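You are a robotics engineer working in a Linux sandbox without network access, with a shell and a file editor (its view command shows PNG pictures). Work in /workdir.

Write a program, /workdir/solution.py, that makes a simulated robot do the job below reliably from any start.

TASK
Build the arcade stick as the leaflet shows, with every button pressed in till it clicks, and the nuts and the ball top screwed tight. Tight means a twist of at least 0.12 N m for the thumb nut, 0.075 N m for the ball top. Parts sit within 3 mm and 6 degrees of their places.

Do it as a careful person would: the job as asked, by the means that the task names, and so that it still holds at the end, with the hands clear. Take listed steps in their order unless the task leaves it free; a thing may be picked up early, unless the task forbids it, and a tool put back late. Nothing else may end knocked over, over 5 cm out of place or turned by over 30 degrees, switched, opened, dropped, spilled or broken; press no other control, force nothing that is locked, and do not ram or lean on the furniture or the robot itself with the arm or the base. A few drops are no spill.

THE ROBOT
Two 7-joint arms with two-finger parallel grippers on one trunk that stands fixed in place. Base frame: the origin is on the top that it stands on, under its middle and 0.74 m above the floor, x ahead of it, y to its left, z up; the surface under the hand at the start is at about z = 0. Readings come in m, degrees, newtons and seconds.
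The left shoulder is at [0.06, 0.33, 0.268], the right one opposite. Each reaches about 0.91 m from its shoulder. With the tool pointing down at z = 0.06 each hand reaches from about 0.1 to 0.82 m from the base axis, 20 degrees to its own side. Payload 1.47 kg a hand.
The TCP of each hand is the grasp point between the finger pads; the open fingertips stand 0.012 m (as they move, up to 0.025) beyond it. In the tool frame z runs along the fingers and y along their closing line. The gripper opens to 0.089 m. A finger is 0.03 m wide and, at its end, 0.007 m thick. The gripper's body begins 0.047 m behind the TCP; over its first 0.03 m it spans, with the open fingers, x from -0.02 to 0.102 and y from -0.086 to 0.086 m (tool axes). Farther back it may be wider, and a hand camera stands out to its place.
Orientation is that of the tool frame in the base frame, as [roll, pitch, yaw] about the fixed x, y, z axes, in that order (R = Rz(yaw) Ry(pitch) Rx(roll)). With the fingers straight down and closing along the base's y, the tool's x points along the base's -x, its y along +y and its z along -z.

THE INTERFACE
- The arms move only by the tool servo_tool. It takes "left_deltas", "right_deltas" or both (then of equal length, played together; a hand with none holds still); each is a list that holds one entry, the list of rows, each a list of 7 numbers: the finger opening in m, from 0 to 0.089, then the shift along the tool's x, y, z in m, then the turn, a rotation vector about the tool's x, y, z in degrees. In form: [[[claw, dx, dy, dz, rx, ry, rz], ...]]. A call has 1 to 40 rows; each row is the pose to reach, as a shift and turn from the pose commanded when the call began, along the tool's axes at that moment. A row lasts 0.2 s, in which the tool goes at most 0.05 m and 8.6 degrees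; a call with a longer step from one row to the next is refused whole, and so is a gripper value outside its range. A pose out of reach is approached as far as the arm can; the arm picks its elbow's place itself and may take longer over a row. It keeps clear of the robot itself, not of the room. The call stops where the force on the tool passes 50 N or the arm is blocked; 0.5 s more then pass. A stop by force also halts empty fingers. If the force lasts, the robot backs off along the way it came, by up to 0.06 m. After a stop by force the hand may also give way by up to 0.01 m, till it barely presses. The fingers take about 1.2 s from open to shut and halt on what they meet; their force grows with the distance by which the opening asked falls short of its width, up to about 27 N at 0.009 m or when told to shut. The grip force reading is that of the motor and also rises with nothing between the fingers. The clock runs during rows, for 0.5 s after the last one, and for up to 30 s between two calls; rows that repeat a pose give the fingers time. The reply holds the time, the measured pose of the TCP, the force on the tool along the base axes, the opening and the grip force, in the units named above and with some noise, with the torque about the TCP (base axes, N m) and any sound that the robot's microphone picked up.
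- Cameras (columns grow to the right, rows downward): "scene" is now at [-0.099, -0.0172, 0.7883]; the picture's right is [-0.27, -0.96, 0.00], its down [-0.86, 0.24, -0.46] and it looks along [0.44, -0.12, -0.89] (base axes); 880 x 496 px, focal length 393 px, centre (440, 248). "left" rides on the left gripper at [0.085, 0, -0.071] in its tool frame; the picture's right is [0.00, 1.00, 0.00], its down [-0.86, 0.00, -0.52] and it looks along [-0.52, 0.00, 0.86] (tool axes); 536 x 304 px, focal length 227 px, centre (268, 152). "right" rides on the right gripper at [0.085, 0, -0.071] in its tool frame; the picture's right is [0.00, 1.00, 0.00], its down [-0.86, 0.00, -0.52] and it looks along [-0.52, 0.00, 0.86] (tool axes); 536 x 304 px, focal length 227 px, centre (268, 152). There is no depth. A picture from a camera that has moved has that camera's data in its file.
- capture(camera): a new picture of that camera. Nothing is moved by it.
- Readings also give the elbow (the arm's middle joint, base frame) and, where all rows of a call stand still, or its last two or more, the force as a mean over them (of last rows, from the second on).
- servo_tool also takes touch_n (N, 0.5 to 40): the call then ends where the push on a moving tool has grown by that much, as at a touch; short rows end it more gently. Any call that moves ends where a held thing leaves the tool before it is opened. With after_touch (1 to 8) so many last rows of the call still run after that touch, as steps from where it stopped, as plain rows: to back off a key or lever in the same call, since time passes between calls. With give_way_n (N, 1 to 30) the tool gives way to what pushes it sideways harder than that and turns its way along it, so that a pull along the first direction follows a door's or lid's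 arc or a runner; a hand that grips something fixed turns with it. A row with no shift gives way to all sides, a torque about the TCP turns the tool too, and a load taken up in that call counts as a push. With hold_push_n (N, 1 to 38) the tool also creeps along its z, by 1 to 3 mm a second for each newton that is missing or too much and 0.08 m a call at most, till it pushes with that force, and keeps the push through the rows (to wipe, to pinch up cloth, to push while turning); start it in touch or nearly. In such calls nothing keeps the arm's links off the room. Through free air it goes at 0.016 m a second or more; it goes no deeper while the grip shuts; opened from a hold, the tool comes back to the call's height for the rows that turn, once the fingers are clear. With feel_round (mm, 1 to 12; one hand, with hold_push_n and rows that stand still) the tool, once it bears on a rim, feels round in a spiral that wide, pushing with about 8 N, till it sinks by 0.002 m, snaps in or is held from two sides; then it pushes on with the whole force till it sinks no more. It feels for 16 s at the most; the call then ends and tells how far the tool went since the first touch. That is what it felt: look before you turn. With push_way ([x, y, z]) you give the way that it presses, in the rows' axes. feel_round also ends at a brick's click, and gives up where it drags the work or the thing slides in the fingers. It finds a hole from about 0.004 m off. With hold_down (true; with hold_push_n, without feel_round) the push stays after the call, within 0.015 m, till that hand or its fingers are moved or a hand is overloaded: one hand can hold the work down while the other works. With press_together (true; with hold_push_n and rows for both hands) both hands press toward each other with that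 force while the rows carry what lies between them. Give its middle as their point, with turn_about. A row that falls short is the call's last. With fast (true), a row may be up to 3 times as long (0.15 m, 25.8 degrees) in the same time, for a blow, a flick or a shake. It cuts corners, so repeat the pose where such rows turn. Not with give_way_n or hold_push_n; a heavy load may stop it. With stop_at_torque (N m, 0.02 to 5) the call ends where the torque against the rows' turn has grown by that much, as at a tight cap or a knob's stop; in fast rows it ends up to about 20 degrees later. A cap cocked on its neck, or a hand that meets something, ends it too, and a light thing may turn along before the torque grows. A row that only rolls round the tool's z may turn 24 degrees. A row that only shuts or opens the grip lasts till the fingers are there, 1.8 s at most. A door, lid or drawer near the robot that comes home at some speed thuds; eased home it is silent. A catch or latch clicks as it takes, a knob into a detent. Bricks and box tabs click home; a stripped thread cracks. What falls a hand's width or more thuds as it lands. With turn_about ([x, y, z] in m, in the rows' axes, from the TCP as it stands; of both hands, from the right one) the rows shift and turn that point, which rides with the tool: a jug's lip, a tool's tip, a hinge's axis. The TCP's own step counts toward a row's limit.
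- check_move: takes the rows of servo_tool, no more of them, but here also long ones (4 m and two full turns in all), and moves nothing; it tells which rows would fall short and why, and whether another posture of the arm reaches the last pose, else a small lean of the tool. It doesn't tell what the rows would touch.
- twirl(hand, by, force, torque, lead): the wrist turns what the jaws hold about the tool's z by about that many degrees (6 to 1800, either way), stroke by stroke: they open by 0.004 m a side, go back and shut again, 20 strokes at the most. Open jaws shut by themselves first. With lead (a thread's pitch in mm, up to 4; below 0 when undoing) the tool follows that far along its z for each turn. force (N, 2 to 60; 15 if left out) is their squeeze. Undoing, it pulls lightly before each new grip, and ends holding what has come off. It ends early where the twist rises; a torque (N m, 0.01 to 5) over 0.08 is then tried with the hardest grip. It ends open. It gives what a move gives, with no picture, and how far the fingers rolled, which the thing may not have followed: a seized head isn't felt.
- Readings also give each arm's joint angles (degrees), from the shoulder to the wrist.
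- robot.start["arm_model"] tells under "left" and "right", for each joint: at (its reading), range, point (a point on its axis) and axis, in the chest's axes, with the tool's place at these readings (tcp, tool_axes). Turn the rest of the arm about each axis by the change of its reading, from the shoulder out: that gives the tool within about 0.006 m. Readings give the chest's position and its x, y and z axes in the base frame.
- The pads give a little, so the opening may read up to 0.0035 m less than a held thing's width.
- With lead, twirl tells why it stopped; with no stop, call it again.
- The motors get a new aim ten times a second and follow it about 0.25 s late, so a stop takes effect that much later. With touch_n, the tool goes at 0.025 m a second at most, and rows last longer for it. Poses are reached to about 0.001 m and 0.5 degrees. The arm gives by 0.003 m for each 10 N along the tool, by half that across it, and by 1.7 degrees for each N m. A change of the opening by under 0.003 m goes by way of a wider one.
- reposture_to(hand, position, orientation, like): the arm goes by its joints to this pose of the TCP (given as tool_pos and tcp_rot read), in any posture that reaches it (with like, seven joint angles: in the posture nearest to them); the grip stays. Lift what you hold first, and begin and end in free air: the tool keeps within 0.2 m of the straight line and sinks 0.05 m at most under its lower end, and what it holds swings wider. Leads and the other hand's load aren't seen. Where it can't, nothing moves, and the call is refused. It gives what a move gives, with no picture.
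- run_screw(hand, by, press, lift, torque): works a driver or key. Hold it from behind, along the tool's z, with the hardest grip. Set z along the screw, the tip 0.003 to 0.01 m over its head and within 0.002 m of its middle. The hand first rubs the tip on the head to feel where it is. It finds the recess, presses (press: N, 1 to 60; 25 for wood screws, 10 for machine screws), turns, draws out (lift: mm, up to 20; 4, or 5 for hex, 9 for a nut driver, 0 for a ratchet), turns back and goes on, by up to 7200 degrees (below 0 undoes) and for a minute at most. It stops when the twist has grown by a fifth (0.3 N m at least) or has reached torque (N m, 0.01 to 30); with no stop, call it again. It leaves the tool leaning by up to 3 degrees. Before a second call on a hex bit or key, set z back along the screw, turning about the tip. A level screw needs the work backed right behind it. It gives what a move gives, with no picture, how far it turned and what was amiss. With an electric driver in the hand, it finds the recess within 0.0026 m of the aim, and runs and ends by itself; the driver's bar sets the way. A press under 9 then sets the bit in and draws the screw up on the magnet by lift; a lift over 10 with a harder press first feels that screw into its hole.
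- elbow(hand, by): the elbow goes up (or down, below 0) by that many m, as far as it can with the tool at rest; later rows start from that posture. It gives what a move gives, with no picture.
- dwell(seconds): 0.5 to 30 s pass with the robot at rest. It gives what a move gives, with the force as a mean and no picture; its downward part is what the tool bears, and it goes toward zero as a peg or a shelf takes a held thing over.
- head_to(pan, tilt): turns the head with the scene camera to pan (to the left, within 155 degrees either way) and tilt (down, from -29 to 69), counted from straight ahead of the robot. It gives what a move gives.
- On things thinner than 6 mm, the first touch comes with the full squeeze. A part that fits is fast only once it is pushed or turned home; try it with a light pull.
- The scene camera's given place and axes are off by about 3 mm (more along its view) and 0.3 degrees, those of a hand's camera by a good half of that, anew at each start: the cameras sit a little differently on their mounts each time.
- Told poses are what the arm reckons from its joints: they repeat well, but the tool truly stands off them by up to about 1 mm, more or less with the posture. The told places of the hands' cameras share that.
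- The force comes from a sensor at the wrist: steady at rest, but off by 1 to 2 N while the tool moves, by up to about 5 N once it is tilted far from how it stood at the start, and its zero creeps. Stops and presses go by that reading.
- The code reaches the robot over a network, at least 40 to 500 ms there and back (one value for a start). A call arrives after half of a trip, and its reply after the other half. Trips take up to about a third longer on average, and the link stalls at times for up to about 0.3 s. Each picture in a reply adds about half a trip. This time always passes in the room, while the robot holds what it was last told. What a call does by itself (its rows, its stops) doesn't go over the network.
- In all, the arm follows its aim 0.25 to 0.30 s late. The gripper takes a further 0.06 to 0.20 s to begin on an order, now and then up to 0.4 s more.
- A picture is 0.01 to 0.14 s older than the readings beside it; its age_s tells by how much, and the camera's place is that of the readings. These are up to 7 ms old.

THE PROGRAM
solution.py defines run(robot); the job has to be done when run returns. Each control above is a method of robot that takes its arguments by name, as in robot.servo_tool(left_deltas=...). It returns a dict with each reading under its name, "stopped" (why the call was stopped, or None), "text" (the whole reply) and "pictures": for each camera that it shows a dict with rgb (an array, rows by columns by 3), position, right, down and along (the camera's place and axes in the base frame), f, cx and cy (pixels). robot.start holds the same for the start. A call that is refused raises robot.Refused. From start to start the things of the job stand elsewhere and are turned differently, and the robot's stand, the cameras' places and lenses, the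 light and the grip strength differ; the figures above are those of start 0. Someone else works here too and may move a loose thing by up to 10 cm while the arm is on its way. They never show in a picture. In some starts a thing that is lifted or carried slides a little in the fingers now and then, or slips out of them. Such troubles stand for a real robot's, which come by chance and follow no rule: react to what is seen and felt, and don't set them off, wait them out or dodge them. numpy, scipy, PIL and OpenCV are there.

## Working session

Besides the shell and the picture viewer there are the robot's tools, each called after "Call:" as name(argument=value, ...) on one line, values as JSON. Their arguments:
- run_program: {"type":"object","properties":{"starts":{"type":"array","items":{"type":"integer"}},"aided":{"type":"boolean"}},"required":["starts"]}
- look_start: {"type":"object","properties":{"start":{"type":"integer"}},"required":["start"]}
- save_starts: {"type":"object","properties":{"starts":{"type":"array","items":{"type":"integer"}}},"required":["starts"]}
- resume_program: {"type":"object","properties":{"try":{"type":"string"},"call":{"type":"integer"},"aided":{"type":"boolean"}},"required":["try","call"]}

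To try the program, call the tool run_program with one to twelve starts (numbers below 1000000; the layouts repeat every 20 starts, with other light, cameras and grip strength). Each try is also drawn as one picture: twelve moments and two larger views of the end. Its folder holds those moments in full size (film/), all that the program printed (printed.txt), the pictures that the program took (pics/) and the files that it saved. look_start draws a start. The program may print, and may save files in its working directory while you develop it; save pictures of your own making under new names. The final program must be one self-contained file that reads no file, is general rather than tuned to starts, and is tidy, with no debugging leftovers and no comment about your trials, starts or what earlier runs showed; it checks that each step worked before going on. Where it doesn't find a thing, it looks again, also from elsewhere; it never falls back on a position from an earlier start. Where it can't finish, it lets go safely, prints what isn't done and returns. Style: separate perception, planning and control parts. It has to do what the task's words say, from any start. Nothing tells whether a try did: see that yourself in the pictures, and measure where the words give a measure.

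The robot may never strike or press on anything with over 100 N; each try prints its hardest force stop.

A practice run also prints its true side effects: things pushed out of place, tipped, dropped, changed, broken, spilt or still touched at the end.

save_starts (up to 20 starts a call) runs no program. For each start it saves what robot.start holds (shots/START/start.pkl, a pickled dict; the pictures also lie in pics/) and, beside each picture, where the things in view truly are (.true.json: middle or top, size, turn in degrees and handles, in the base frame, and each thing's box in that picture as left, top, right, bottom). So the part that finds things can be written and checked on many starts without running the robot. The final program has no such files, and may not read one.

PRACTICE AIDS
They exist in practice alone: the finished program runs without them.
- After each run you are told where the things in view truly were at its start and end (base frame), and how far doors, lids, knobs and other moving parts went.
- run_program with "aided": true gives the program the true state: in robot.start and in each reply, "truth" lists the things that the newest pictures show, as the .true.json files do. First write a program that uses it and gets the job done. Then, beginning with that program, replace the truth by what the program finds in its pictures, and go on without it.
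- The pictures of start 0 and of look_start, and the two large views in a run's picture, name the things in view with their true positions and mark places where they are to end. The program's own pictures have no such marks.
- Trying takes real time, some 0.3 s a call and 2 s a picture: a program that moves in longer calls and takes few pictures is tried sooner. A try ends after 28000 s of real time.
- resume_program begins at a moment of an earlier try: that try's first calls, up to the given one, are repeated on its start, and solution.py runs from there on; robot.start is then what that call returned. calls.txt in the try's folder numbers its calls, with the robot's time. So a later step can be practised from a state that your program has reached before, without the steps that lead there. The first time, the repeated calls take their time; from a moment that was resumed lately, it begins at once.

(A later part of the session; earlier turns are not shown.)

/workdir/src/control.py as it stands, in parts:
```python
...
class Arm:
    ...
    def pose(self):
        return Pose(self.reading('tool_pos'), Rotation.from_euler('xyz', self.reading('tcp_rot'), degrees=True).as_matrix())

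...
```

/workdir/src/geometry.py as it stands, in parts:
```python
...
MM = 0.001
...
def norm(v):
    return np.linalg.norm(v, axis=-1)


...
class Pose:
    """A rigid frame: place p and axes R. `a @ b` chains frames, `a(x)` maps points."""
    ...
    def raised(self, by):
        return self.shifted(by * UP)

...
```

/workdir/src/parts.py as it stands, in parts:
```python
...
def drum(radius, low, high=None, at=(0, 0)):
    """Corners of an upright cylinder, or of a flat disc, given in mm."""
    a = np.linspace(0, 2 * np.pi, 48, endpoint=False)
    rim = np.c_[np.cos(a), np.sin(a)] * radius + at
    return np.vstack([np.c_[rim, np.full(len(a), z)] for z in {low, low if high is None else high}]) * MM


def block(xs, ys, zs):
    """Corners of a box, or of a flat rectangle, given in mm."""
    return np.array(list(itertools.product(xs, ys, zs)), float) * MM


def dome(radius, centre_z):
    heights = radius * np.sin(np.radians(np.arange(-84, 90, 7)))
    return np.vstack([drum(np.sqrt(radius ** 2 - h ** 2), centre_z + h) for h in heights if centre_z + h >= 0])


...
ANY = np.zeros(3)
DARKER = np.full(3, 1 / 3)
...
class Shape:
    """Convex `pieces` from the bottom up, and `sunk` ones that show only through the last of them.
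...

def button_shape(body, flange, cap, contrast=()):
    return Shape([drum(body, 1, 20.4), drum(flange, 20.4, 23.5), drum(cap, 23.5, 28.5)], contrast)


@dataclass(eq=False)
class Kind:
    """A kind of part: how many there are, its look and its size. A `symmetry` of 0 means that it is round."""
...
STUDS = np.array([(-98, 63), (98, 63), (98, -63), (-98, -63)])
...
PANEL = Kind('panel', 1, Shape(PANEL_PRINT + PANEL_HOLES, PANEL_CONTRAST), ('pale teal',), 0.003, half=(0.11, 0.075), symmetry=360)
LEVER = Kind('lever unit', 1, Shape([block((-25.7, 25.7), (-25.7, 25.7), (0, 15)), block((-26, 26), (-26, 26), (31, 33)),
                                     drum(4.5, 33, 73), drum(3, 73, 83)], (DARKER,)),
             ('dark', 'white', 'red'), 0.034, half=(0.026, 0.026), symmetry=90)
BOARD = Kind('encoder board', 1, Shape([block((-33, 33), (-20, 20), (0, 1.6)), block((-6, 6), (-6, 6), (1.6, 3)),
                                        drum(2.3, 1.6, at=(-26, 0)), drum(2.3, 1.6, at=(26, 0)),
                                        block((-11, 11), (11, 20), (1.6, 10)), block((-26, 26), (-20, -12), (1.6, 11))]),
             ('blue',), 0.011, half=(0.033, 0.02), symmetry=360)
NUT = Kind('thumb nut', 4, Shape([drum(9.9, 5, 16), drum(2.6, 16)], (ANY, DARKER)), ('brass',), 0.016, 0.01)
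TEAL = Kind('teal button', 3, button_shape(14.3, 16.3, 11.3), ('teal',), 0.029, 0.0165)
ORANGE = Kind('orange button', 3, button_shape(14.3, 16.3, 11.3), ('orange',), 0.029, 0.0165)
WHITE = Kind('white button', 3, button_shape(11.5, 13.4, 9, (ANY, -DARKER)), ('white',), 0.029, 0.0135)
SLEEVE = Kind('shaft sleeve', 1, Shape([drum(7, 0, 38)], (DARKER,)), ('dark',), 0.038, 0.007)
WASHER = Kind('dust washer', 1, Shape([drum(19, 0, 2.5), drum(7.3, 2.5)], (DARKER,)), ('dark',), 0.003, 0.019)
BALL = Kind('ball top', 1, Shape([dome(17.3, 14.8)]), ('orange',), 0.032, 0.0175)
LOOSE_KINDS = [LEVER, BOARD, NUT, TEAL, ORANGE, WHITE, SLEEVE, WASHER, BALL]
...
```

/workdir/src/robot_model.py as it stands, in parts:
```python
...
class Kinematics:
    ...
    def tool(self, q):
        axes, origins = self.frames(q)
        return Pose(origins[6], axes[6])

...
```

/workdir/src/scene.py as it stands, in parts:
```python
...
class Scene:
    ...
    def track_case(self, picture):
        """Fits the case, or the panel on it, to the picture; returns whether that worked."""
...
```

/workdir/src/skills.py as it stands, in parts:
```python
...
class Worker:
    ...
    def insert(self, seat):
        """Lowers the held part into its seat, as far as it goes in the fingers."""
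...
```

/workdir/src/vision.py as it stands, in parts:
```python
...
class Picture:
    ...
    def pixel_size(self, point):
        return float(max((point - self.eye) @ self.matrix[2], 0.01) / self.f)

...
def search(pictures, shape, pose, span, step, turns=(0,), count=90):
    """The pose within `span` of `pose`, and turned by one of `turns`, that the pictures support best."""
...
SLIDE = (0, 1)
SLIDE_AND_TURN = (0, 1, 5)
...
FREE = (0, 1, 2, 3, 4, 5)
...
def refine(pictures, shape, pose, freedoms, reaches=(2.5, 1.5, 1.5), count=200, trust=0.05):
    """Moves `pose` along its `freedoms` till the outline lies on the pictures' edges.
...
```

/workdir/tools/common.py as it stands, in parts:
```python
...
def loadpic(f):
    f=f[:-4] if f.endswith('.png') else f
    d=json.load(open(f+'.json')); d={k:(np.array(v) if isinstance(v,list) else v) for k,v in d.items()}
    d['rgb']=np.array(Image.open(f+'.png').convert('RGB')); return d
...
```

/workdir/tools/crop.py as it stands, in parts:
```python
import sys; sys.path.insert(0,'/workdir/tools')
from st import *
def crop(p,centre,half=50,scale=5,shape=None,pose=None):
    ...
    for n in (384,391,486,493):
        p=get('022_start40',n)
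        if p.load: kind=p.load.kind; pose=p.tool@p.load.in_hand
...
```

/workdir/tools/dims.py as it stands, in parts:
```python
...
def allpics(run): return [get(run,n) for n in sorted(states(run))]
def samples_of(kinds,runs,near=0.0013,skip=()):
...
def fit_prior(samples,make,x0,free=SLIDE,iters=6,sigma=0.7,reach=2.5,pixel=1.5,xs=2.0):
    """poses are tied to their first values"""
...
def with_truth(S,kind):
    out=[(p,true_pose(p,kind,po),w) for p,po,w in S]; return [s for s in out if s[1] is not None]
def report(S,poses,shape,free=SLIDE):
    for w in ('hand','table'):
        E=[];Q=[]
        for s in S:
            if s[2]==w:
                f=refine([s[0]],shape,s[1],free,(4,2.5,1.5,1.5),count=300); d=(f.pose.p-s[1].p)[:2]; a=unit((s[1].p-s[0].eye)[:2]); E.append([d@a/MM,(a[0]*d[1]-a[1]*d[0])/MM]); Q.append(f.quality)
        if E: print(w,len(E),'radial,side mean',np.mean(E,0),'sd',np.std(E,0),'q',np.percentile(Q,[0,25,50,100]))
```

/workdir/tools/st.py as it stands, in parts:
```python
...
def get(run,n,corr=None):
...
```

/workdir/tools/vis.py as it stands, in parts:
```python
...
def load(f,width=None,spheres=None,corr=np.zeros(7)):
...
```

View /workdir/view/m.png

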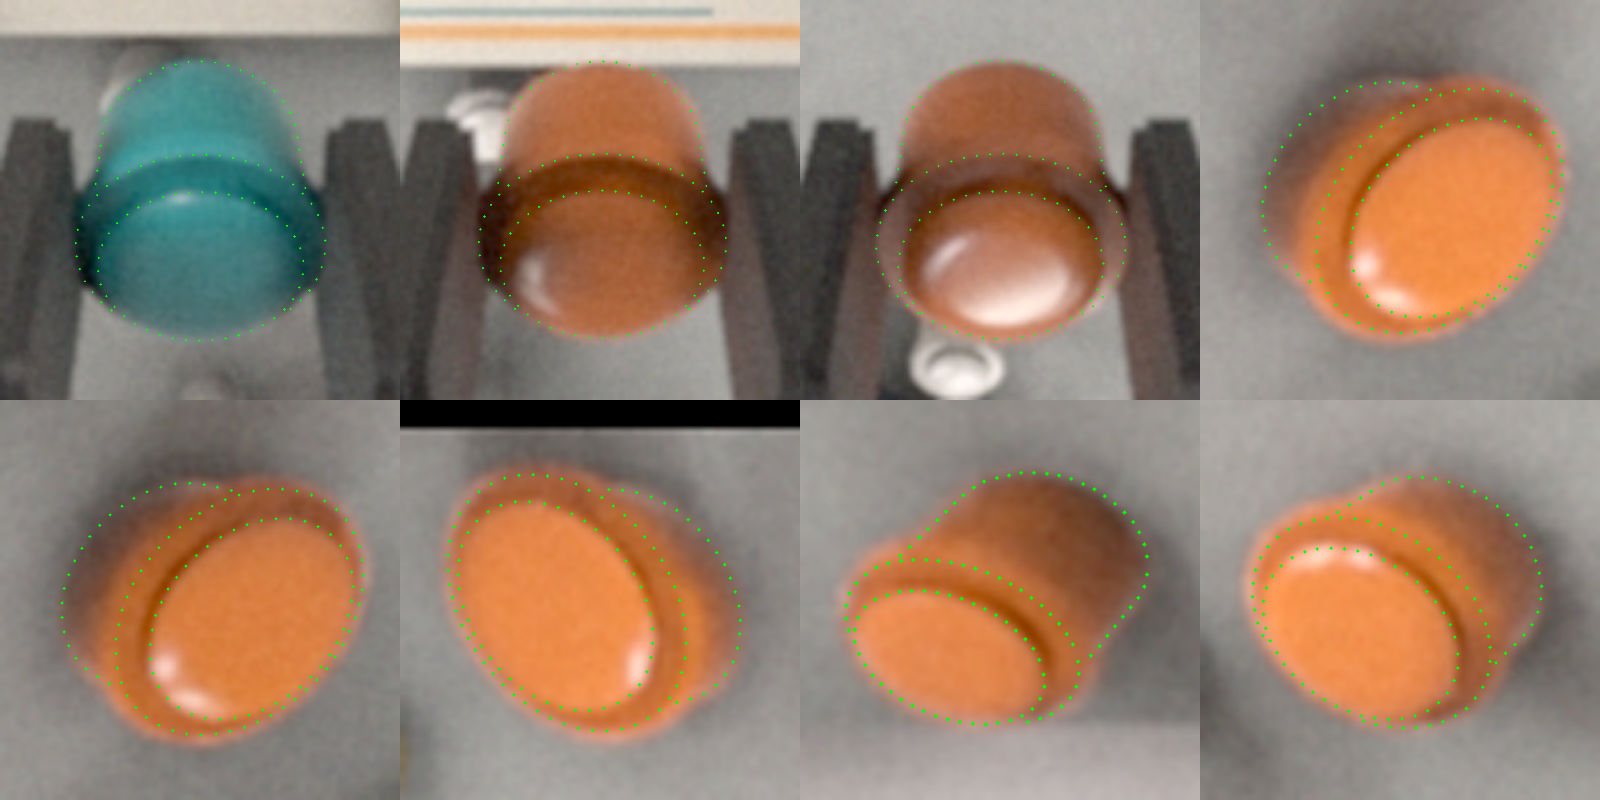

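```bash
cd /workdir && cat > /tmp/a2.py <<'E'
import sys; sys.path.insert(0,'/workdir/tools')
from dims import *
from crop import crop
R=['022_start40','022_start41','022_start42','022_start43']
def bs(x,c=()): return Shape([drum(x[7],21.3,x[8]),np.vstack([drum(x[0],0),drum(x[1],x[2],21)]),drum(x[3],x[4]),drum(x[5],x[6])],c)
S=with_truth(samples_of((TEAL,ORANGE),R,0.0014),TEAL)
hand=[s for s in S if s[2]=='hand']; tab=[s for s in S if s[2]!='hand'][:50]
x,poses=fit_prior(hand*2+tab,bs,[12.66,14.3,2.75,15.3,24.1,12.5,27.1,16.3,23],SLIDE,iters=5)
report(S,None,bs(x))
S=with_truth(samples_of((WHITE,),R,0.0014),WHITE); report(S,None,WHITE.shape)
x0=x-np.array([3,3,0,3,0,3,0,3,0]); mk=lambda x: bs(x,(-DARKER,))
report(S,None,mk(x0))
x,poses=fit_prior(S,mk,x0,SLIDE,iters=5,xs=.7); report(S,None,mk(x))
ims=[cv2.resize(crop(s[0],po.raised(.015).p,int(.028/s[0].pixel_size(po.p))+3,8,mk(x),po),(400,400)) for s,po in sorted(zip(S,poses),key=lambda a:a[0][0].pixel_size(a[1].p))[:12:3]]
S=with_truth(samples_of((NUT,),R,0.0012),NUT); report(S,None,NUT.shape)
mk=lambda x: Shape([drum(x[0],x[1],x[2]),drum(x[3],x[4])],(ANY,DARKER))
x,poses=fit_prior(S,mk,[9.9,5,16,2.6,16],SLIDE,iters=5); report(S,None,mk(x))
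ims+=[cv2.resize(crop(s[0],po.raised(.008).p,int(.018/s[0].pixel_size(po.p))+3,8,mk(x),po),(400,400)) for s,po in sorted(zip(S,poses),key=lambda a:a[0][0].pixel_size(a[1].p))[::9][:4]]
cv2.imwrite('/workdir/view/m.png',np.vstack([np.hstack(ims[:4]),np.hstack(ims[4:])])[...,::-1])
E
time python3 /tmp/a2.py
```

```text
[12.56 14.23  2.77 15.43 24.13 12.44 27.12 16.09 22.35] q [0.26 0.48 0.53 0.72]
[12.6  14.09  2.69 15.41 24.26 12.48 27.17 16.07 22.85] q [0.41 0.55 0.59 0.76]
  sd [0.26 0.17 0.67 0.11 0.21 0.1  0.17 0.2  1.85]
hand 5 radial,side mean [ 0.16 -0.02] sd [0.25 0.81] q [0.62 0.65 0.67 0.75]
table 44 radial,side mean [-0.05 -0.16] sd [0.53 0.47] q [0.49 0.63 0.68 0.8 ]
table 24 radial,side mean [ 1.04 -0.  ] sd [1.41 0.62] q [0.39 0.55 0.6  0.71]
table 24 radial,side mean [ 0.38 -0.05] sd [0.69 0.66] q [0.46 0.51 0.54 0.64]
[ 9.75 11.62  2.72 12.95 24.07  9.47 27.62 13.37 22.87] q [0.29 0.42 0.46 0.58]
[ 9.75 11.76  2.66 13.54 23.31  9.5  27.77 13.08 22.85] q [0.49 0.59 0.61 0.72]
  sd [0.53 0.24 0.6  0.15 0.31 0.16 0.26 0.67 0.7 ]
table 24 radial,side mean [-0.02 -0.02] sd [0.57 0.52] q [0.58 0.66 0.69 0.74]
hand 7 radial,side mean [0.19 0.07] sd [0.41 0.53] q [0.78 0.85 0.86 0.93]
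table 36 radial,side mean [-0.1  -0.05] sd [0.69 0.54] q [0.68 0.75 0.79 0.9 ]
[ 9.86  4.74 15.97  2.31 16.  ] q [0.25 0.52 0.66 0.84]
[ 9.86  4.69 15.95  2.28 15.99] q [0.53 0.65 0.74 0.9 ]
  sd [0.14 0.35 0.28 0.15 0.28]
hand 7 radial,side mean [0.28 0.08] sd [0.38 0.53] q [0.86 0.89 0.89 0.91]
table 36 radial,side mean [ 0.   -0.05] sd [0.67 0.54] q [0.68 0.76 0.81 0.92]
real	0m19.745s
user	0m17.676s
sys	0m1.216s
```

View /workdir/view/m.png

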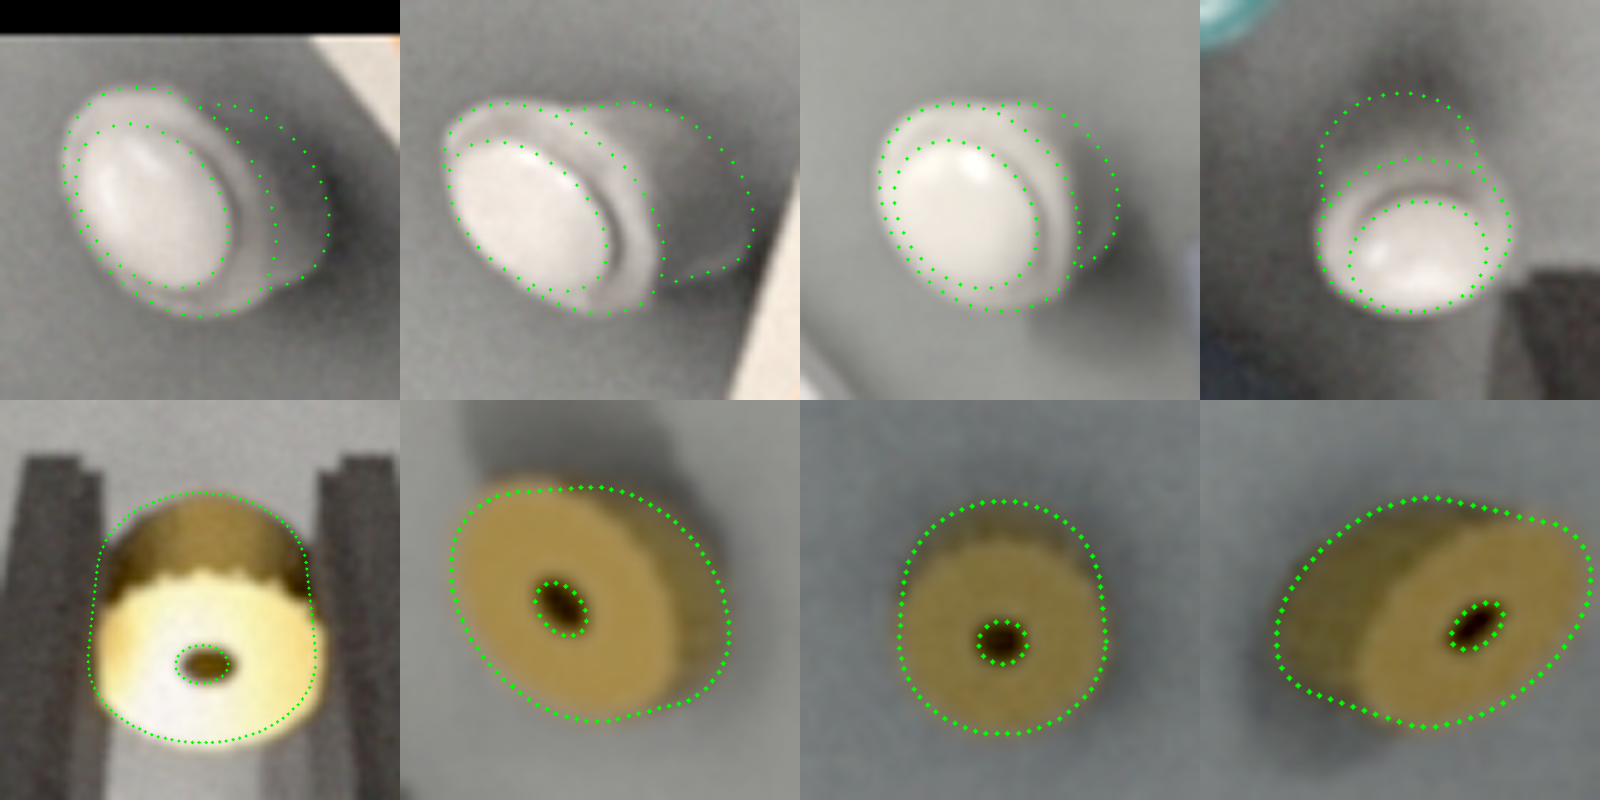

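```bash
cd /workdir && cat > /tmp/a3.py <<'E'
import sys; sys.path.insert(0,'/workdir/tools')
from dims import *
from crop import crop
ims=[]
for run,n in (('022_start40',49),('022_start42',45),('022_start40',90),('022_start42',63)):
    p=get(run,n); kind=p.load.kind; pose=p.tool@p.load.in_hand
    ims.append(np.vstack([cv2.resize(crop(p,pose.raised(kind.height*.9).p,95 if kind is LEVER else 70,5,s,pose),(450,450)) for s in (None,kind.shape)]))
cv2.imwrite('/workdir/view/m.png',np.hstack(ims)[...,::-1])
E
python3 /tmp/a3.py
```

```text
(no output)
```

View /workdir/view/m.png

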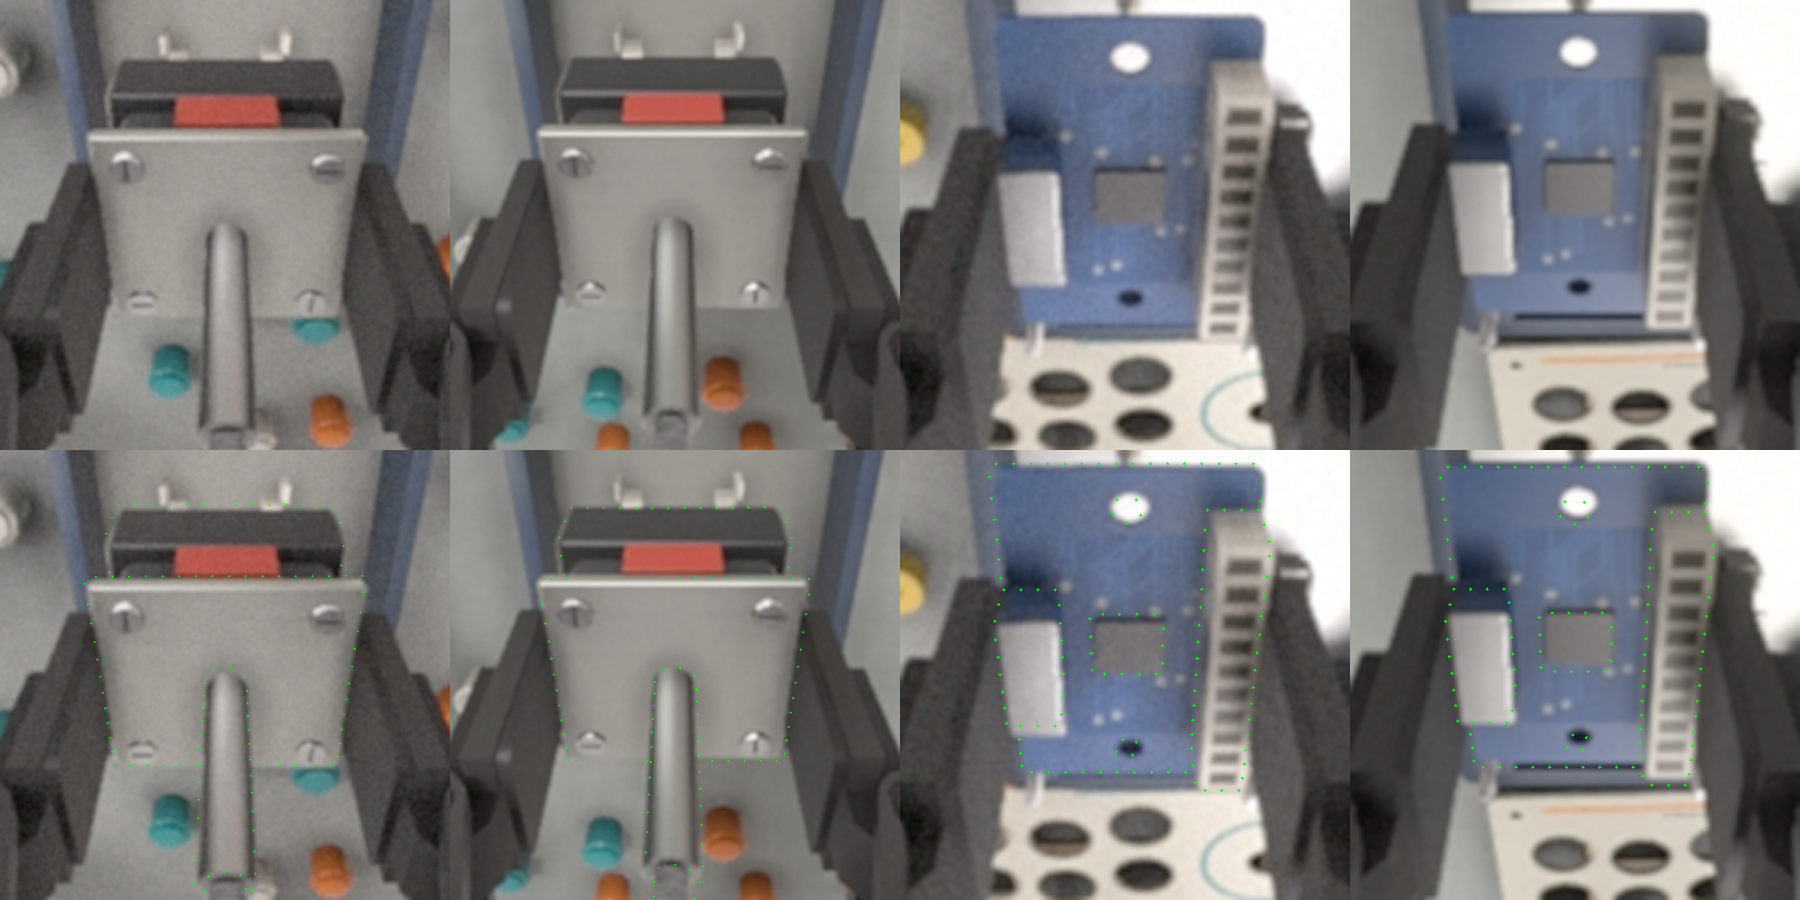

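```bash
cd /workdir && cat > /tmp/a2.py <<'E'
import sys; sys.path.insert(0,'/workdir/tools')
from dims import *
from crop import crop
R=['022_start40','022_start41','022_start42','022_start43','019_start40','019_start42']
def yawed(S,kind):
    out=[]
    for p,po,w in S:
        out.append((p,Pose(po.p,refine([p],kind.shape,po,SLIDE_AND_TURN).pose.R),w))
    return out
S=yawed(with_truth(samples_of((LEVER,),R,0.0014),LEVER),LEVER); report(S,None,LEVER.shape,SLIDE_AND_TURN)
def mk(x): return Shape([block((-x[0],x[0]),(-x[0],x[0]),(0,x[1])),block((-x[2],x[2]),(-x[2],x[2]),(x[3],x[4])),drum(x[5],x[6],x[7]),drum(x[8],x[7],x[9])],(DARKER,))
hand=[s for s in S if s[2]=='hand']; tab=[s for s in S if s[2]!='hand']
x,poses=fit_prior(hand*2+tab,mk,[25.7,15,26,31,33,4.5,34,73,3,83],SLIDE_AND_TURN,iters=6); report(S,None,mk(x),SLIDE_AND_TURN)
ims=[cv2.resize(crop(s[0],po.raised(.04).p,min(int(.05/s[0].pixel_size(po.p))+3,150),4,mk(x),po),(400,400)) for s,po in list(zip(hand*2+tab,poses))[len(hand)*2-1:][::3][:4]]
S=yawed(with_truth(samples_of((BOARD,),R,0.0014),BOARD),BOARD); report(S,None,BOARD.shape,SLIDE_AND_TURN)
def mk(x): return Shape([block((-x[0],x[0]),(-x[1],x[1]),(0,x[2])),block((-x[3],x[3]),(-x[3],x[3]),(x[4],)),drum(x[5],x[2],at=(-x[6],0)),drum(x[5],x[2],at=(x[6],0)),
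   block((-x[7],x[7]),(x[8],x[9]),(x[10],)),block((-x[11],x[11]),(-x[12],-x[13]),(1.6,x[14]))])
hand=[s for s in S if s[2]=='hand']; tab=[s for s in S if s[2]!='hand']
x,poses=fit_prior(hand*2+tab,mk,[33,20,1.6,6,3,2.3,26,11,11,20,10,26,20,12,11],SLIDE_AND_TURN,iters=6); report(S,None,mk(x),SLIDE_AND_TURN)
ims+=[cv2.resize(crop(s[0],po.p,min(int(.04/s[0].pixel_size(po.p))+3,150),5,mk(x),po),(400,400)) for s,po in list(zip(hand*2+tab,poses))[len(hand)*2-1:][::3][:4]]
cv2.imwrite('/workdir/view/m.png',np.vstack([np.hstack(ims[:4]),np.hstack(ims[4:])])[...,::-1])
E
time python3 /tmp/a2.py
```

```text
hand 6 radial,side mean [1.08 0.  ] sd [0.39 0.47] q [0.65 0.66 0.67 0.7 ]
table 6 radial,side mean [0.9  0.21] sd [0.41 0.33] q [0.59 0.61 0.62 0.74]
[24.98 16.11 25.69 32.09 33.51  4.19 34.12 73.07  2.78 82.41] q [0.12 0.25 0.34 0.66]
[24.84 16.58 25.61 31.99 33.65  4.24 34.07 73.16  2.68 82.4 ] q [0.61 0.64 0.65 0.71]
  sd [0.17 1.21 0.22 0.45 0.37 0.1  0.59 0.33 0.21 1.41]
hand 6 radial,side mean [0.1  0.04] sd [0.46 0.49] q [0.7  0.71 0.74 0.79]
table 6 radial,side mean [0.25 0.25] sd [0.38 0.27] q [0.67 0.69 0.71 0.74]
hand 4 radial,side mean [-0.29  0.42] sd [0.18 0.16] q [0.51 0.55 0.57 0.59]
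table 15 radial,side mean [ 0.15 -0.15] sd [0.41 0.64] q [0.62 0.75 0.77 0.82]
[32.99 19.87  1.25  5.93  2.84  2.26 26.22 11.96 10.69 20.07 10.44 25.99 20.1  12.56 11.03] q [0.31 0.44 0.54 0.77]
[32.98 19.83  1.25  5.81  2.92  2.33 26.17 12.06 10.68 20.06 10.51 26.02 20.13 12.77 11.28] q [0.63 0.7  0.72 0.78]
  sd [0.19 0.19 0.35 0.2  0.39 0.22 0.31 0.29 0.24 0.38 0.37 0.37 0.25 0.21 0.63]
hand 4 radial,side mean [-0.21  0.47] sd [0.18 0.16] q [0.69 0.71 0.72 0.74]
table 15 radial,side mean [ 0.15 -0.2 ] sd [0.44 0.63] q [0.72 0.74 0.78 0.89]Traceback (most recent call last):
  File "/tmp/a2.py", line 21, in <module>
    cv2.imwrite('/workdir/view/m.png',np.vstack([np.hstack(ims[:4]),np.hstack(ims[4:])])[...,::-1])
                                      ~~~~~~~~~^^^^^^^^^^^^^^^^^^^^^^^^^^^^^^^^^^^^^^^^^
    return _nx.concatenate(arrs, 0, dtype=dtype, casting=casting)
           ~~~~~~~~~~~~~~~^^^^^^^^^^^^^^^^^^^^^^^^^^^^^^^^^^^^^^^
ValueError: all the input array dimensions except for the concatenation axis must match exactly, but along dimension 1, the array at index 0 has size 1600 and the array at index 1 has size 1200

real	0m19.900s
user	0m18.105s
sys	0m1.568s
```

View /workdir/view/m.png

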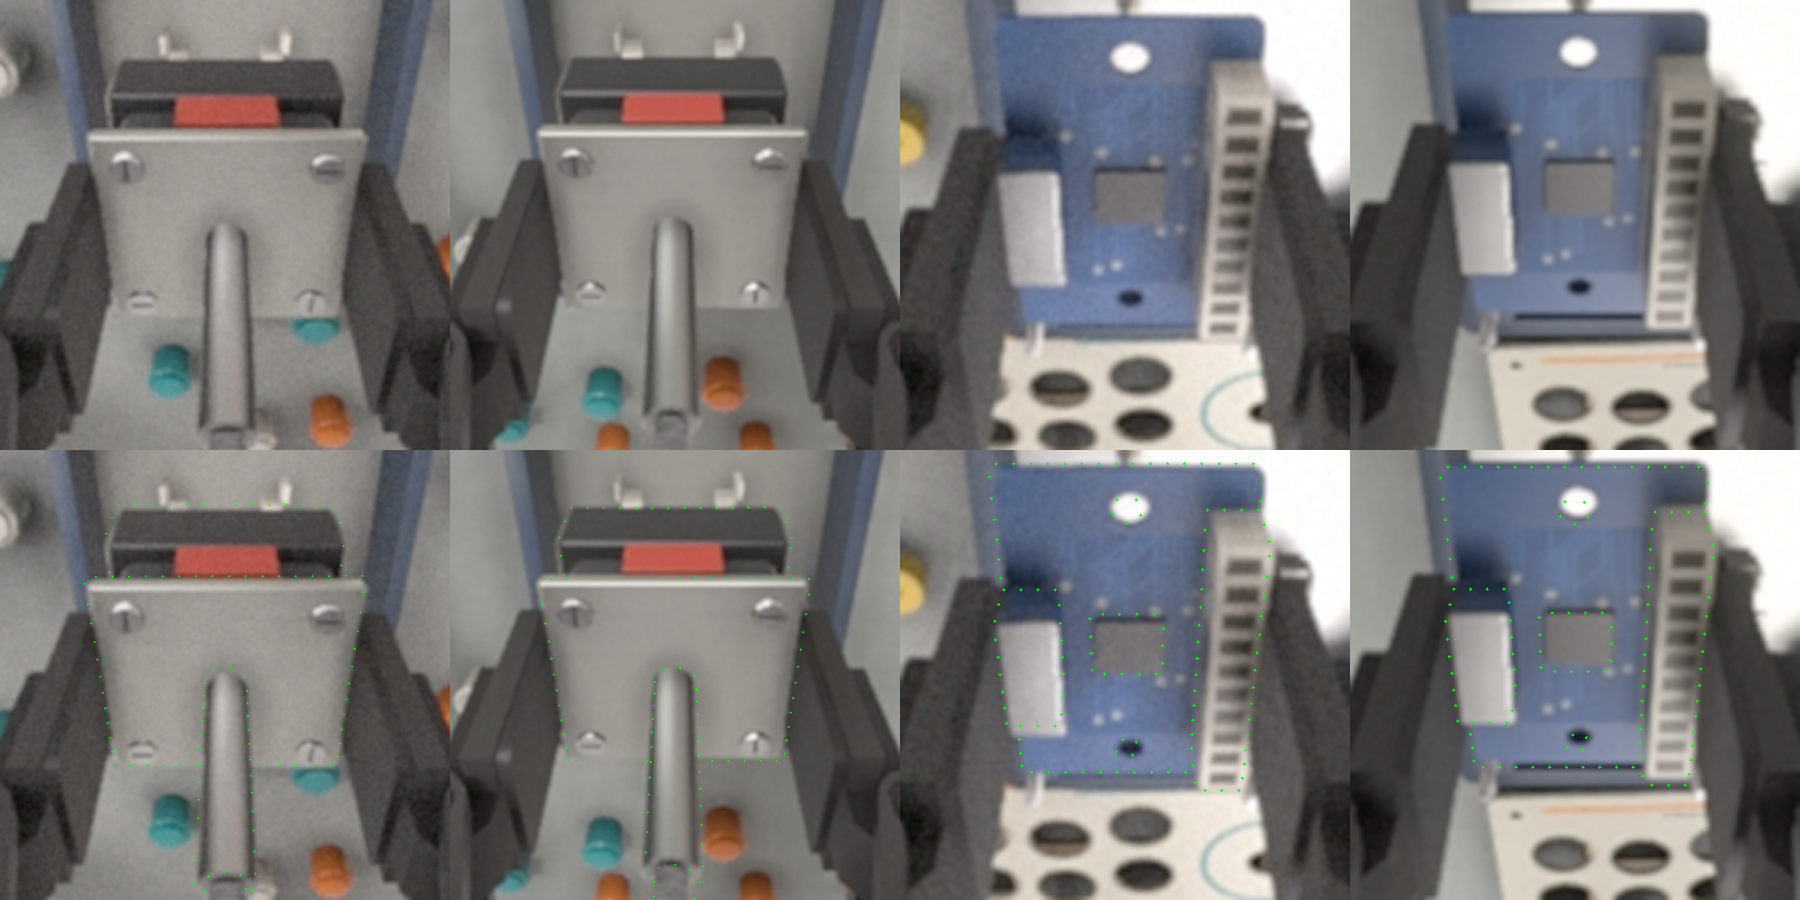

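```bash
cd /workdir && python3 - <<'E'
s=open('src/parts.py').read()
def rep(a,b,new):
    global s
    s=s[:s.index(a)]+new+s[s.index(b):]
rep("def button_shape","@dataclass(eq=False)\nclass Kind",'''def button_shape(flange, contrast=()):
    body = np.vstack([drum(flange - 3.8, 0), drum(flange - 2.1, 2.7, 21)])
    return Shape([drum(flange - 0.2, 21.3, 22.9), body, drum(flange - 0.8, 24.1), drum(flange - 3.9, 27.3)], contrast)


''')
rep("LEVER = Kind(","SLEEVE = Kind(",'''LEVER = Kind('lever unit', 1, Shape([block((-24.9, 24.9), (-24.9, 24.9), (0, 16.5)), block((-25.6, 25.6), (-25.6, 25.6), (32, 33.7)),
                                     drum(4.25, 34, 73), drum(2.7, 73, 82.5)], (DARKER,)),
             ('dark', 'white', 'red'), 0.034, half=(0.026, 0.026), symmetry=90)
BOARD = Kind('encoder board', 1, Shape([block((-33, 33), (-19.9, 19.9), (0, 1.3)), block((-5.8, 5.8), (-5.8, 5.8), (2.9,)),
                                        drum(2.3, 1.3, at=(-26.1, 0)), drum(2.3, 1.3, at=(26.1, 0)),
                                        block((-12, 12), (10.7, 20), (10.5,)), block((-26, 26), (-20.1, -12.8), (1.6, 11.2))]),
             ('blue',), 0.011, half=(0.033, 0.02), symmetry=360)
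NUT = Kind('thumb nut', 4, Shape([drum(9.9, 4.8, 16), drum(2.3, 16)], (ANY, DARKER)), ('brass',), 0.016, 0.01)
TEAL = Kind('teal button', 3, button_shape(16.3), ('teal',), 0.029, 0.0165)
ORANGE = Kind('orange button', 3, button_shape(16.3), ('orange',), 0.029, 0.0165)
WHITE = Kind('white button', 3, button_shape(13.6, (-DARKER,)), ('white',), 0.029, 0.0135)
''')
open('src/parts.py','w').write(s)
E
cat > /tmp/a2.py <<'E'
import sys; sys.path.insert(0,'/workdir/tools')
from dims import *
from crop import crop
R=['022_start40','022_start41','022_start42','022_start43','019_start40','019_start42']
ims=[]
for k in (TEAL,WHITE):
    S=with_truth(samples_of((k,),R,0.0014),k); print(k.name); report(S,None,k.shape)
for kind,mk,x0 in ((SLEEVE,lambda x: Shape([drum(x[0],x[1],x[2])],(DARKER,)),[7,0,38]),(WASHER,lambda x: Shape([drum(x[0],x[1],x[2]),drum(x[3],x[2])],(DARKER,)),[19,0,2.5,7.3]),(BALL,lambda x: Shape([dome(x[0],x[1])]),[17.3,14.8])):
    S=with_truth(samples_of((kind,),R,0.0014),kind); print(kind.name); report(S,None,kind.shape)
    x,poses=fit_prior(S,mk,x0,SLIDE,iters=4,xs=1); report(S,None,mk(x))
    ims+=[cv2.resize(crop(s[0],po.raised(kind.height/2).p,int(.03/s[0].pixel_size(po.p))+3,8,mk(x),po),(300,300)) for s,po in sorted(zip(S,poses),key=lambda a:a[0][0].pixel_size(a[1].p))[:2]]
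cv2.imwrite('/workdir/view/m.png',np.hstack(ims)[...,::-1])
E
time python3 /tmp/a2.py
```

```text
teal button
hand 3 radial,side mean [-0.05 -0.15] sd [0.23 0.94] q [0.62 0.63 0.64 0.69]
table 20 radial,side mean [-0.08 -0.14] sd [0.47 0.53] q [0.51 0.63 0.66 0.73]
white button
table 30 radial,side mean [ 0.34 -0.01] sd [0.57 0.61] q [0.52 0.58 0.6  0.71]
shaft sleeve
table 12 radial,side mean [-0.35  0.06] sd [1.13 0.47] q [0.48 0.53 0.57 0.67]
[ 6.3  -0.04 37.36] q [0.5  0.54 0.55 0.61]
[ 6.21 -0.08 37.26] q [0.75 0.9  0.92 0.97]
  sd [0.17 0.68 0.55]
table 12 radial,side mean [-0.24 -0.  ] sd [0.26 0.26] q [0.82 0.92 0.94 0.97]
dust washer
table 13 radial,side mean [-1.04 -0.32] sd [0.81 0.35] q [0.45 0.61 0.68 0.88]
[18.94 -0.82  1.84  6.93] q [0.24 0.42 0.51 0.82]
[19.09 -1.24  1.55  6.4 ] q [0.42 0.59 0.65 0.83]
  sd [0.21 0.64 0.41 0.3 ]
table 13 radial,side mean [-0.25 -0.33] sd [0.61 0.36] q [0.48 0.66 0.71 0.88]
ball top
table 4 radial,side mean [0.51 0.04] sd [0.78 0.7 ] q [0.65 0.67 0.68 0.83]
[16.89 15.29] q [0.4  0.49 0.55 0.64]
[16.69 15.56] q [0.7  0.78 0.82 0.84]
  sd [0.22 0.53]
table 4 radial,side mean [ 0.35 -0.2 ] sd [0.67 0.35] q [0.75 0.86 0.9  0.92]
real	0m17.804s
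user	0m16.539s
sys	0m1.417s
```

View /workdir/view/m.png

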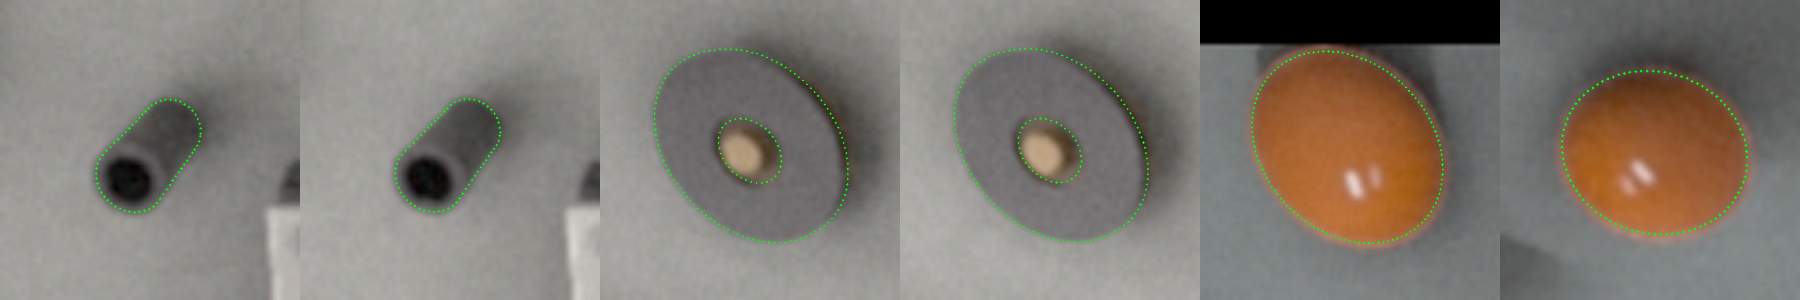

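```bash
cd /workdir && sed -i "s/Shape(\[drum(7, 0, 38)\]/Shape([drum(6.4, 0, 37.5)]/; s/Shape(\[drum(19, 0, 2.5), drum(7.3, 2.5)\]/Shape([drum(19, 0, 1.9), drum(7, 1.9)]/; s/dome(17.3, 14.8)/dome(16.9, 15.2)/" src/parts.py && cat > /tmp/a4.py <<'E'
import sys; sys.path.insert(0,'/workdir/tools')
from dims import *
R=['022_start40','022_start41','022_start42','022_start43']
for run in R:
    for p in allpics(run):
        if not p.load or abs(p.tool.R[2,2])<.99 and p.load.kind is not PANEL: continue
        kind=p.load.kind; pose=p.tool@p.load.in_hand
        T=[t for t in p.reply.get('truth') or [] if t['name'].endswith(kind.name)]
        if not T: continue
        t=min(T,key=lambda t:norm(np.array(t['centre'])-pose.p)); tp=np.r_[t['centre'][:2],t['foot_top_z'][0]]
        best=None
        for dz in (0,-.004,-.008):
            q=search([p],kind.shape,pose.raised(dz),0.004,0.0006)
            f=refine([p],kind.shape,q,(0,1,2,5) if kind.symmetry else (0,1,2),count=300)
            if best is None or f.quality>best.quality: best=f
        g=refine([p],kind.shape,best.pose,FREE if kind.symmetry else (0,1,2,3,4),count=300)
        loc=lambda v:(p.tool.R.T@v)/MM
        print(run[-2:],p.n,kind.name[:8].ljust(8),'true-exp',loc(tp-pose.p).round(1),'fit-exp',loc(best.pose.p-pose.p).round(1),round(best.quality,2),'free',loc(g.pose.p-pose.p).round(1),round(g.pose.tilt,1),t['tilt'],round(g.quality,2))
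E
time python3 /tmp/a4.py
```

```text
40 49 lever un true-exp [ 0.2 -0.1  0.1] fit-exp [ 0.1  0.4 -0.2] 0.74 free [-0.8  0.4  0.4] 1.0 0 0.78
40 90 encoder  true-exp [-0.5 -0.  -0.4] fit-exp [ 0.1  0.7 -0.6] 0.74 free [ 0.5  0.8 -1. ] 0.7 0 0.74
40 107 panel    true-exp [-0.6 -0.3  0.4] fit-exp [-0.6 -1.  -0.3] 0.85 free [-0.6 -0.9 -0.3] 0.3 0 0.83
40 112 panel    true-exp [-0.6 -1.1  0.8] fit-exp [-0.7 -0.9  0.1] 0.84 free [-0.7 -0.9  0.1] 0.2 0 0.84
40 130 thumb nu true-exp [ 0.6 -1.2 -0.3] fit-exp [-0.5 -0.8  0.4] 0.89 free [-0.2 -0.6  0.2] 0.3 0 0.91
40 194 thumb nu true-exp [-0.6 -0.6 -0.6] fit-exp [-1.4 -0.8  0.9] 0.93 free [-1.5 -0.7  1. ] 0.4 0 0.93
40 258 thumb nu true-exp [ 0.2  0.1 -0.3] fit-exp [-1.  -0.3  0.7] 0.93 free [-1.  -0.2  0.5] 1.3 0 0.93
40 330 thumb nu true-exp [-0.3 -0.2  0.1] fit-exp [-0.9  0.9 -0.2] 0.93 free [-1.1  0.9 -0.4] 1.8 1 0.92
40 391 teal but true-exp [-0.3 -0.7 -0.3] fit-exp [-0.2  0.5  0.1] 0.63 free [0.2 0.5 0.2] 1.1 0 0.67
40 423 teal but true-exp [-0.7  0.4 -0.3] fit-exp [-0.5 -0.3 -0.1] 0.69 free [-0.4 -0.2  0.2] 1.1 0 0.73
40 470 teal but true-exp [ 0.2  0.8 -0.3] fit-exp [-1.  -0.3  1.2] 0.65 free [-0.8 -0.4  1.5] 0.9 0 0.67
40 493 orange b true-exp [-0.2  1.3 -0.2] fit-exp [-1.1  0.9  0.7] 0.6 free [-0.7  0.8  0.7] 1.0 0 0.61
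40 516 orange b true-exp [ 0.3 -1.  -0. ] fit-exp [-0.3 -0.2  0.1] 0.78 free [-0.1 -0.1  0. ] 0.2 0 0.78
41 47 lever un true-exp [ 0.2  0.3 -0.1] fit-exp [ 0.6 -0.3  0.1] 0.81 free [ 1.  -0.3  0.1] 0.9 0 0.86
41 78 encoder  true-exp [ 0.3 -0.1 -0.2] fit-exp [0.5 0.6 0. ] 0.74 free [ 0.9  0.8 -0.5] 1.4 0 0.75
41 95 panel    true-exp [-0.6  0.2 -0.3] fit-exp [-0.6 -0.7  0.2] 0.88 free [-0.4 -0.7 -0. ] 0.2 0 0.87
41 98 panel    true-exp [-0.5 -0.  -0. ] fit-exp [-0.6 -0.5  0. ] 0.86 free [-0.2 -0.4 -0.4] 0.4 0 0.88
41 123 thumb nu true-exp [ 1.3 -0.2 -0.2] fit-exp [ 1.3 -0.5  0.3] 0.92 free [ 1.3 -0.6  0.2] 0.8 1 0.89
41 156 thumb nu true-exp [0.3 0.2 0.2] fit-exp [-0.4 -0.   0.9] 0.89 free [-0.5  0.1  0.9] 1.0 0 0.9
41 165 thumb nu true-exp [-0.6  0.1 -1.7] fit-exp [-1.3 -0.2 -1.6] 0.91 free [-1.3 -0.4 -1.7] 0.9 0 0.92
41 174 thumb nu true-exp [ 1.9 -0.1 -2.3] fit-exp [ 1.1  0.2 -1.7] 0.92 free [ 1.2  0.2 -1.9] 1.3 0 0.91
41 185 thumb nu true-exp [ 1.9  0.1 -2.5] fit-exp [ 2.2 -0.3 -1.9] 0.91 free [ 2.3 -0.3 -2. ] 0.9 0 0.9
41 194 thumb nu true-exp [ 2.9  0.1 -3.6] fit-exp [ 2.  -0.4 -2.8] 0.86 free [ 1.9 -0.4 -2.9] 1.1 0 0.9
41 203 thumb nu true-exp [ 3.2  0.8 -3.3] fit-exp [ 2.7  0.1 -2.8] 0.91 free [ 2.8  0.1 -3.1] 0.9 0 0.9
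41 214 thumb nu true-exp [ 4.1  0.7 -3.7] fit-exp [ 3.3 -0.3 -3. ] 0.88 free [ 3.2 -0.3 -3.1] 1.0 0 0.88
41 223 thumb nu true-exp [ 3.6  0.3 -4.2] fit-exp [ 3.2  0.  -3.2] 0.87 free [ 3.1  0.  -3.3] 1.3 0 0.87
41 232 thumb nu true-exp [ 4.7  0.2 -4.3] fit-exp [ 4.1 -0.2 -3.3] 0.87 free [ 4.4 -0.2 -3.7] 0.5 0 0.91
41 242 thumb nu true-exp [ 4.3  0.7 -3.7] fit-exp [ 3.6 -0.1 -3.2] 0.88 free [ 3.7 -0.1 -3.5] 0.6 0 0.87
42 45 lever un true-exp [ 1.5 -0.3 -0.1] fit-exp [ 0.5 -0.5  0.6] 0.76 free [ 0.6 -0.2  0.8] 0.4 0 0.76
42 63 encoder  true-exp [0.7 0.4 0.2] fit-exp [1.  0.7 0.1] 0.75 free [0.8 0.7 0.3] 1.1 0 0.76
42 83 panel    true-exp [-1.1  0.1  0.5] fit-exp [-1.  -0.7  0.2] 0.87 free [-0.9 -0.6  0.1] 0.0 0 0.86
42 86 panel    true-exp [-0.2 -0.2 -0.1] fit-exp [-0.6 -0.7 -0.1] 0.86 free [-0.6 -0.6 -0.2] 0.2 0 0.86
42 103 thumb nu true-exp [ 1.1  0.1 -0.1] fit-exp [ 0.9  0.5 -0.2] 0.86 free [ 0.5  0.6 -0. ] 1.6 0 0.86
42 159 thumb nu true-exp [-0.9  0.4 -0.3] fit-exp [-0.4  0.6 -0.6] 0.84 free [-0.7  0.8 -0.5] 2.3 1 0.87
42 168 thumb nu true-exp [-0.2 -0.3 -2.5] fit-exp [ 0.7 -0.3 -3. ] 0.89 free [ 0.1 -0.2 -2.7] 1.5 0 0.89
42 177 thumb nu true-exp [ 2.8 -0.7 -3.1] fit-exp [ 3.8  0.4 -3.5] 0.87 free [ 3.3  0.6 -3.3] 1.9 0 0.91
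42 188 thumb nu true-exp [ 3.2 -0.8 -2.9] fit-exp [ 3.   0.2 -2.7] 0.89 free [ 3.1  0.7 -2.9] 2.2 0 0.93
42 197 thumb nu true-exp [ 3.2  0.1 -3.3] fit-exp [ 2.5  0.2 -2.5] 0.89 free [ 2.5  0.6 -2.7] 1.2 1 0.91
42 206 thumb nu true-exp [ 3.7 -0.4 -3.3] fit-exp [ 3.1  0.2 -2.1] 0.9 free [ 2.9  0.4 -2.1] 0.8 1 0.9
42 217 thumb nu true-exp [ 2.2 -0.5 -3.7] fit-exp [ 2.1 -0.2 -2.2] 0.88 free [ 2.2  0.3 -2.4] 2.4 0 0.9
42 226 thumb nu true-exp [ 2.4 -0.8 -3.2] fit-exp [ 2.2  0.2 -2.4] 0.89 free [ 2.3  0.7 -2.6] 1.7 1 0.9
42 235 thumb nu true-exp [ 3.2 -0.  -3.2] fit-exp [ 2.8 -0.1 -2.4] 0.88 free [ 2.6  0.3 -2.5] 1.8 1 0.89
42 245 thumb nu true-exp [ 2.9 -0.9 -3.9] fit-exp [ 3.   0.3 -3.7] 0.91 free [ 2.5  0.5 -3.5] 1.8 0 0.92
43 45 lever un true-exp [ 0.  -0.1  0. ] fit-exp [-0.2 -0.5  0.3] 0.71 free [-0.2 -0.1  0.4] 0.7 0 0.73
43 63 encoder  true-exp [-0.5 -0.5  5. ] fit-exp [-1.  -0.5  5.1] 0.72 free [-0.6 -0.6  4.5] 1.1 0 0.72
43 72 encoder  true-exp [-2.2 -0.5  5.6] fit-exp [-2.7 -0.4  5.1] 0.73 free [-2.3 -0.5  4.6] 0.6 1 0.74
43 81 encoder  true-exp [-2.1 -0.6  4.5] fit-exp [-2.9 -0.3  4.6] 0.71 free [-2.5 -0.4  4.2] 0.6 0 0.73
43 92 encoder  true-exp [-1.1 -0.2  5.1] fit-exp [-2.3 -0.7  4.6] 0.72 free [-1.6 -0.8  3.8] 1.5 1 0.73
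43 101 encoder  true-exp [-1.4 -0.7  4.5] fit-exp [-2.1 -0.5  4.1] 0.71 free [-1.8 -0.6  3.6] 1.3 0 0.71
43 110 encoder  true-exp [-1.6  0.9  3.8] fit-exp [-2.4  0.7  3.9] 0.7 free [-2.   0.6  3.4] 0.8 0 0.72
43 121 encoder  true-exp [-1.4  0.2  4.2] fit-exp [-2.1 -0.3  4.1] 0.71 free [-1.5 -0.4  3.3] 0.9 1 0.72
43 130 encoder  true-exp [-1.5  0.1  4.1] fit-exp [-2.2 -0.6  3.8] 0.7 free [-1.7 -0.7  3.1] 1.2 0 0.72
43 139 encoder  true-exp [-0.7  0.7  3.9] fit-exp [-1.9  0.7  3.7] 0.69 free [-1.3  0.6  3. ] 0.8 0 0.71
43 150 encoder  true-exp [-1.1  0.8  3.7] fit-exp [-1.8  0.6  3.7] 0.7 free [-1.6  0.8  3.5] 0.6 0 0.71
43 159 encoder  true-exp [-1.7  0.7  3.3] fit-exp [-2.2  0.6  3.3] 0.72 free [-2.1  0.6  3.3] 0.7 0 0.72
43 168 encoder  true-exp [-1.1  0.6  3.3] fit-exp [-2.1  0.4  3.5] 0.7 free [-1.7  0.4  3.2] 0.6 0 0.71
43 178 encoder  true-exp [-0.7  0.3  3.9] fit-exp [-2.1  0.4  4.5] 0.68 free [-1.2  0.3  3.3] 0.8 1 0.72
real	0m15.621s
user	0m14.371s
sys	0m1.043s
```

```bash
cd /workdir && cat > /tmp/a3.py <<'E'
import sys; sys.path.insert(0,'/workdir/tools')
from dims import *
from crop import crop
ims=[]
for run,n,k in (('022_start40',130,0),('022_start40',194,1),('022_start40',258,2),('022_start40',330,3),('022_start41',123,0),('022_start42',103,0)):
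    p=get(run,n); p.scene.track_case(p); pose=p.scene.case@Pose([*STUDS[k]*MM,.051]); sh=Shape([drum(3.1,0),np.vstack([drum(2.5,0,10.5),drum(1.8,12)])])
    ims.append(np.vstack([cv2.resize(crop(p,pose.raised(.005).p,16,10,s,pose),(300,300)) for s in (None,sh)]))
cv2.imwrite('/workdir/view/m.png',np.vstack([np.hstack(ims),np.hstack([cv2.resize(loadpic(get(r,n).file)['rgb'],(600,340)) for r,n in (('022_start40',130),('022_start40',194),('022_start41',123))])])[...,::-1])
E
python3 /tmp/a3.py
```

```text
(no output)
```

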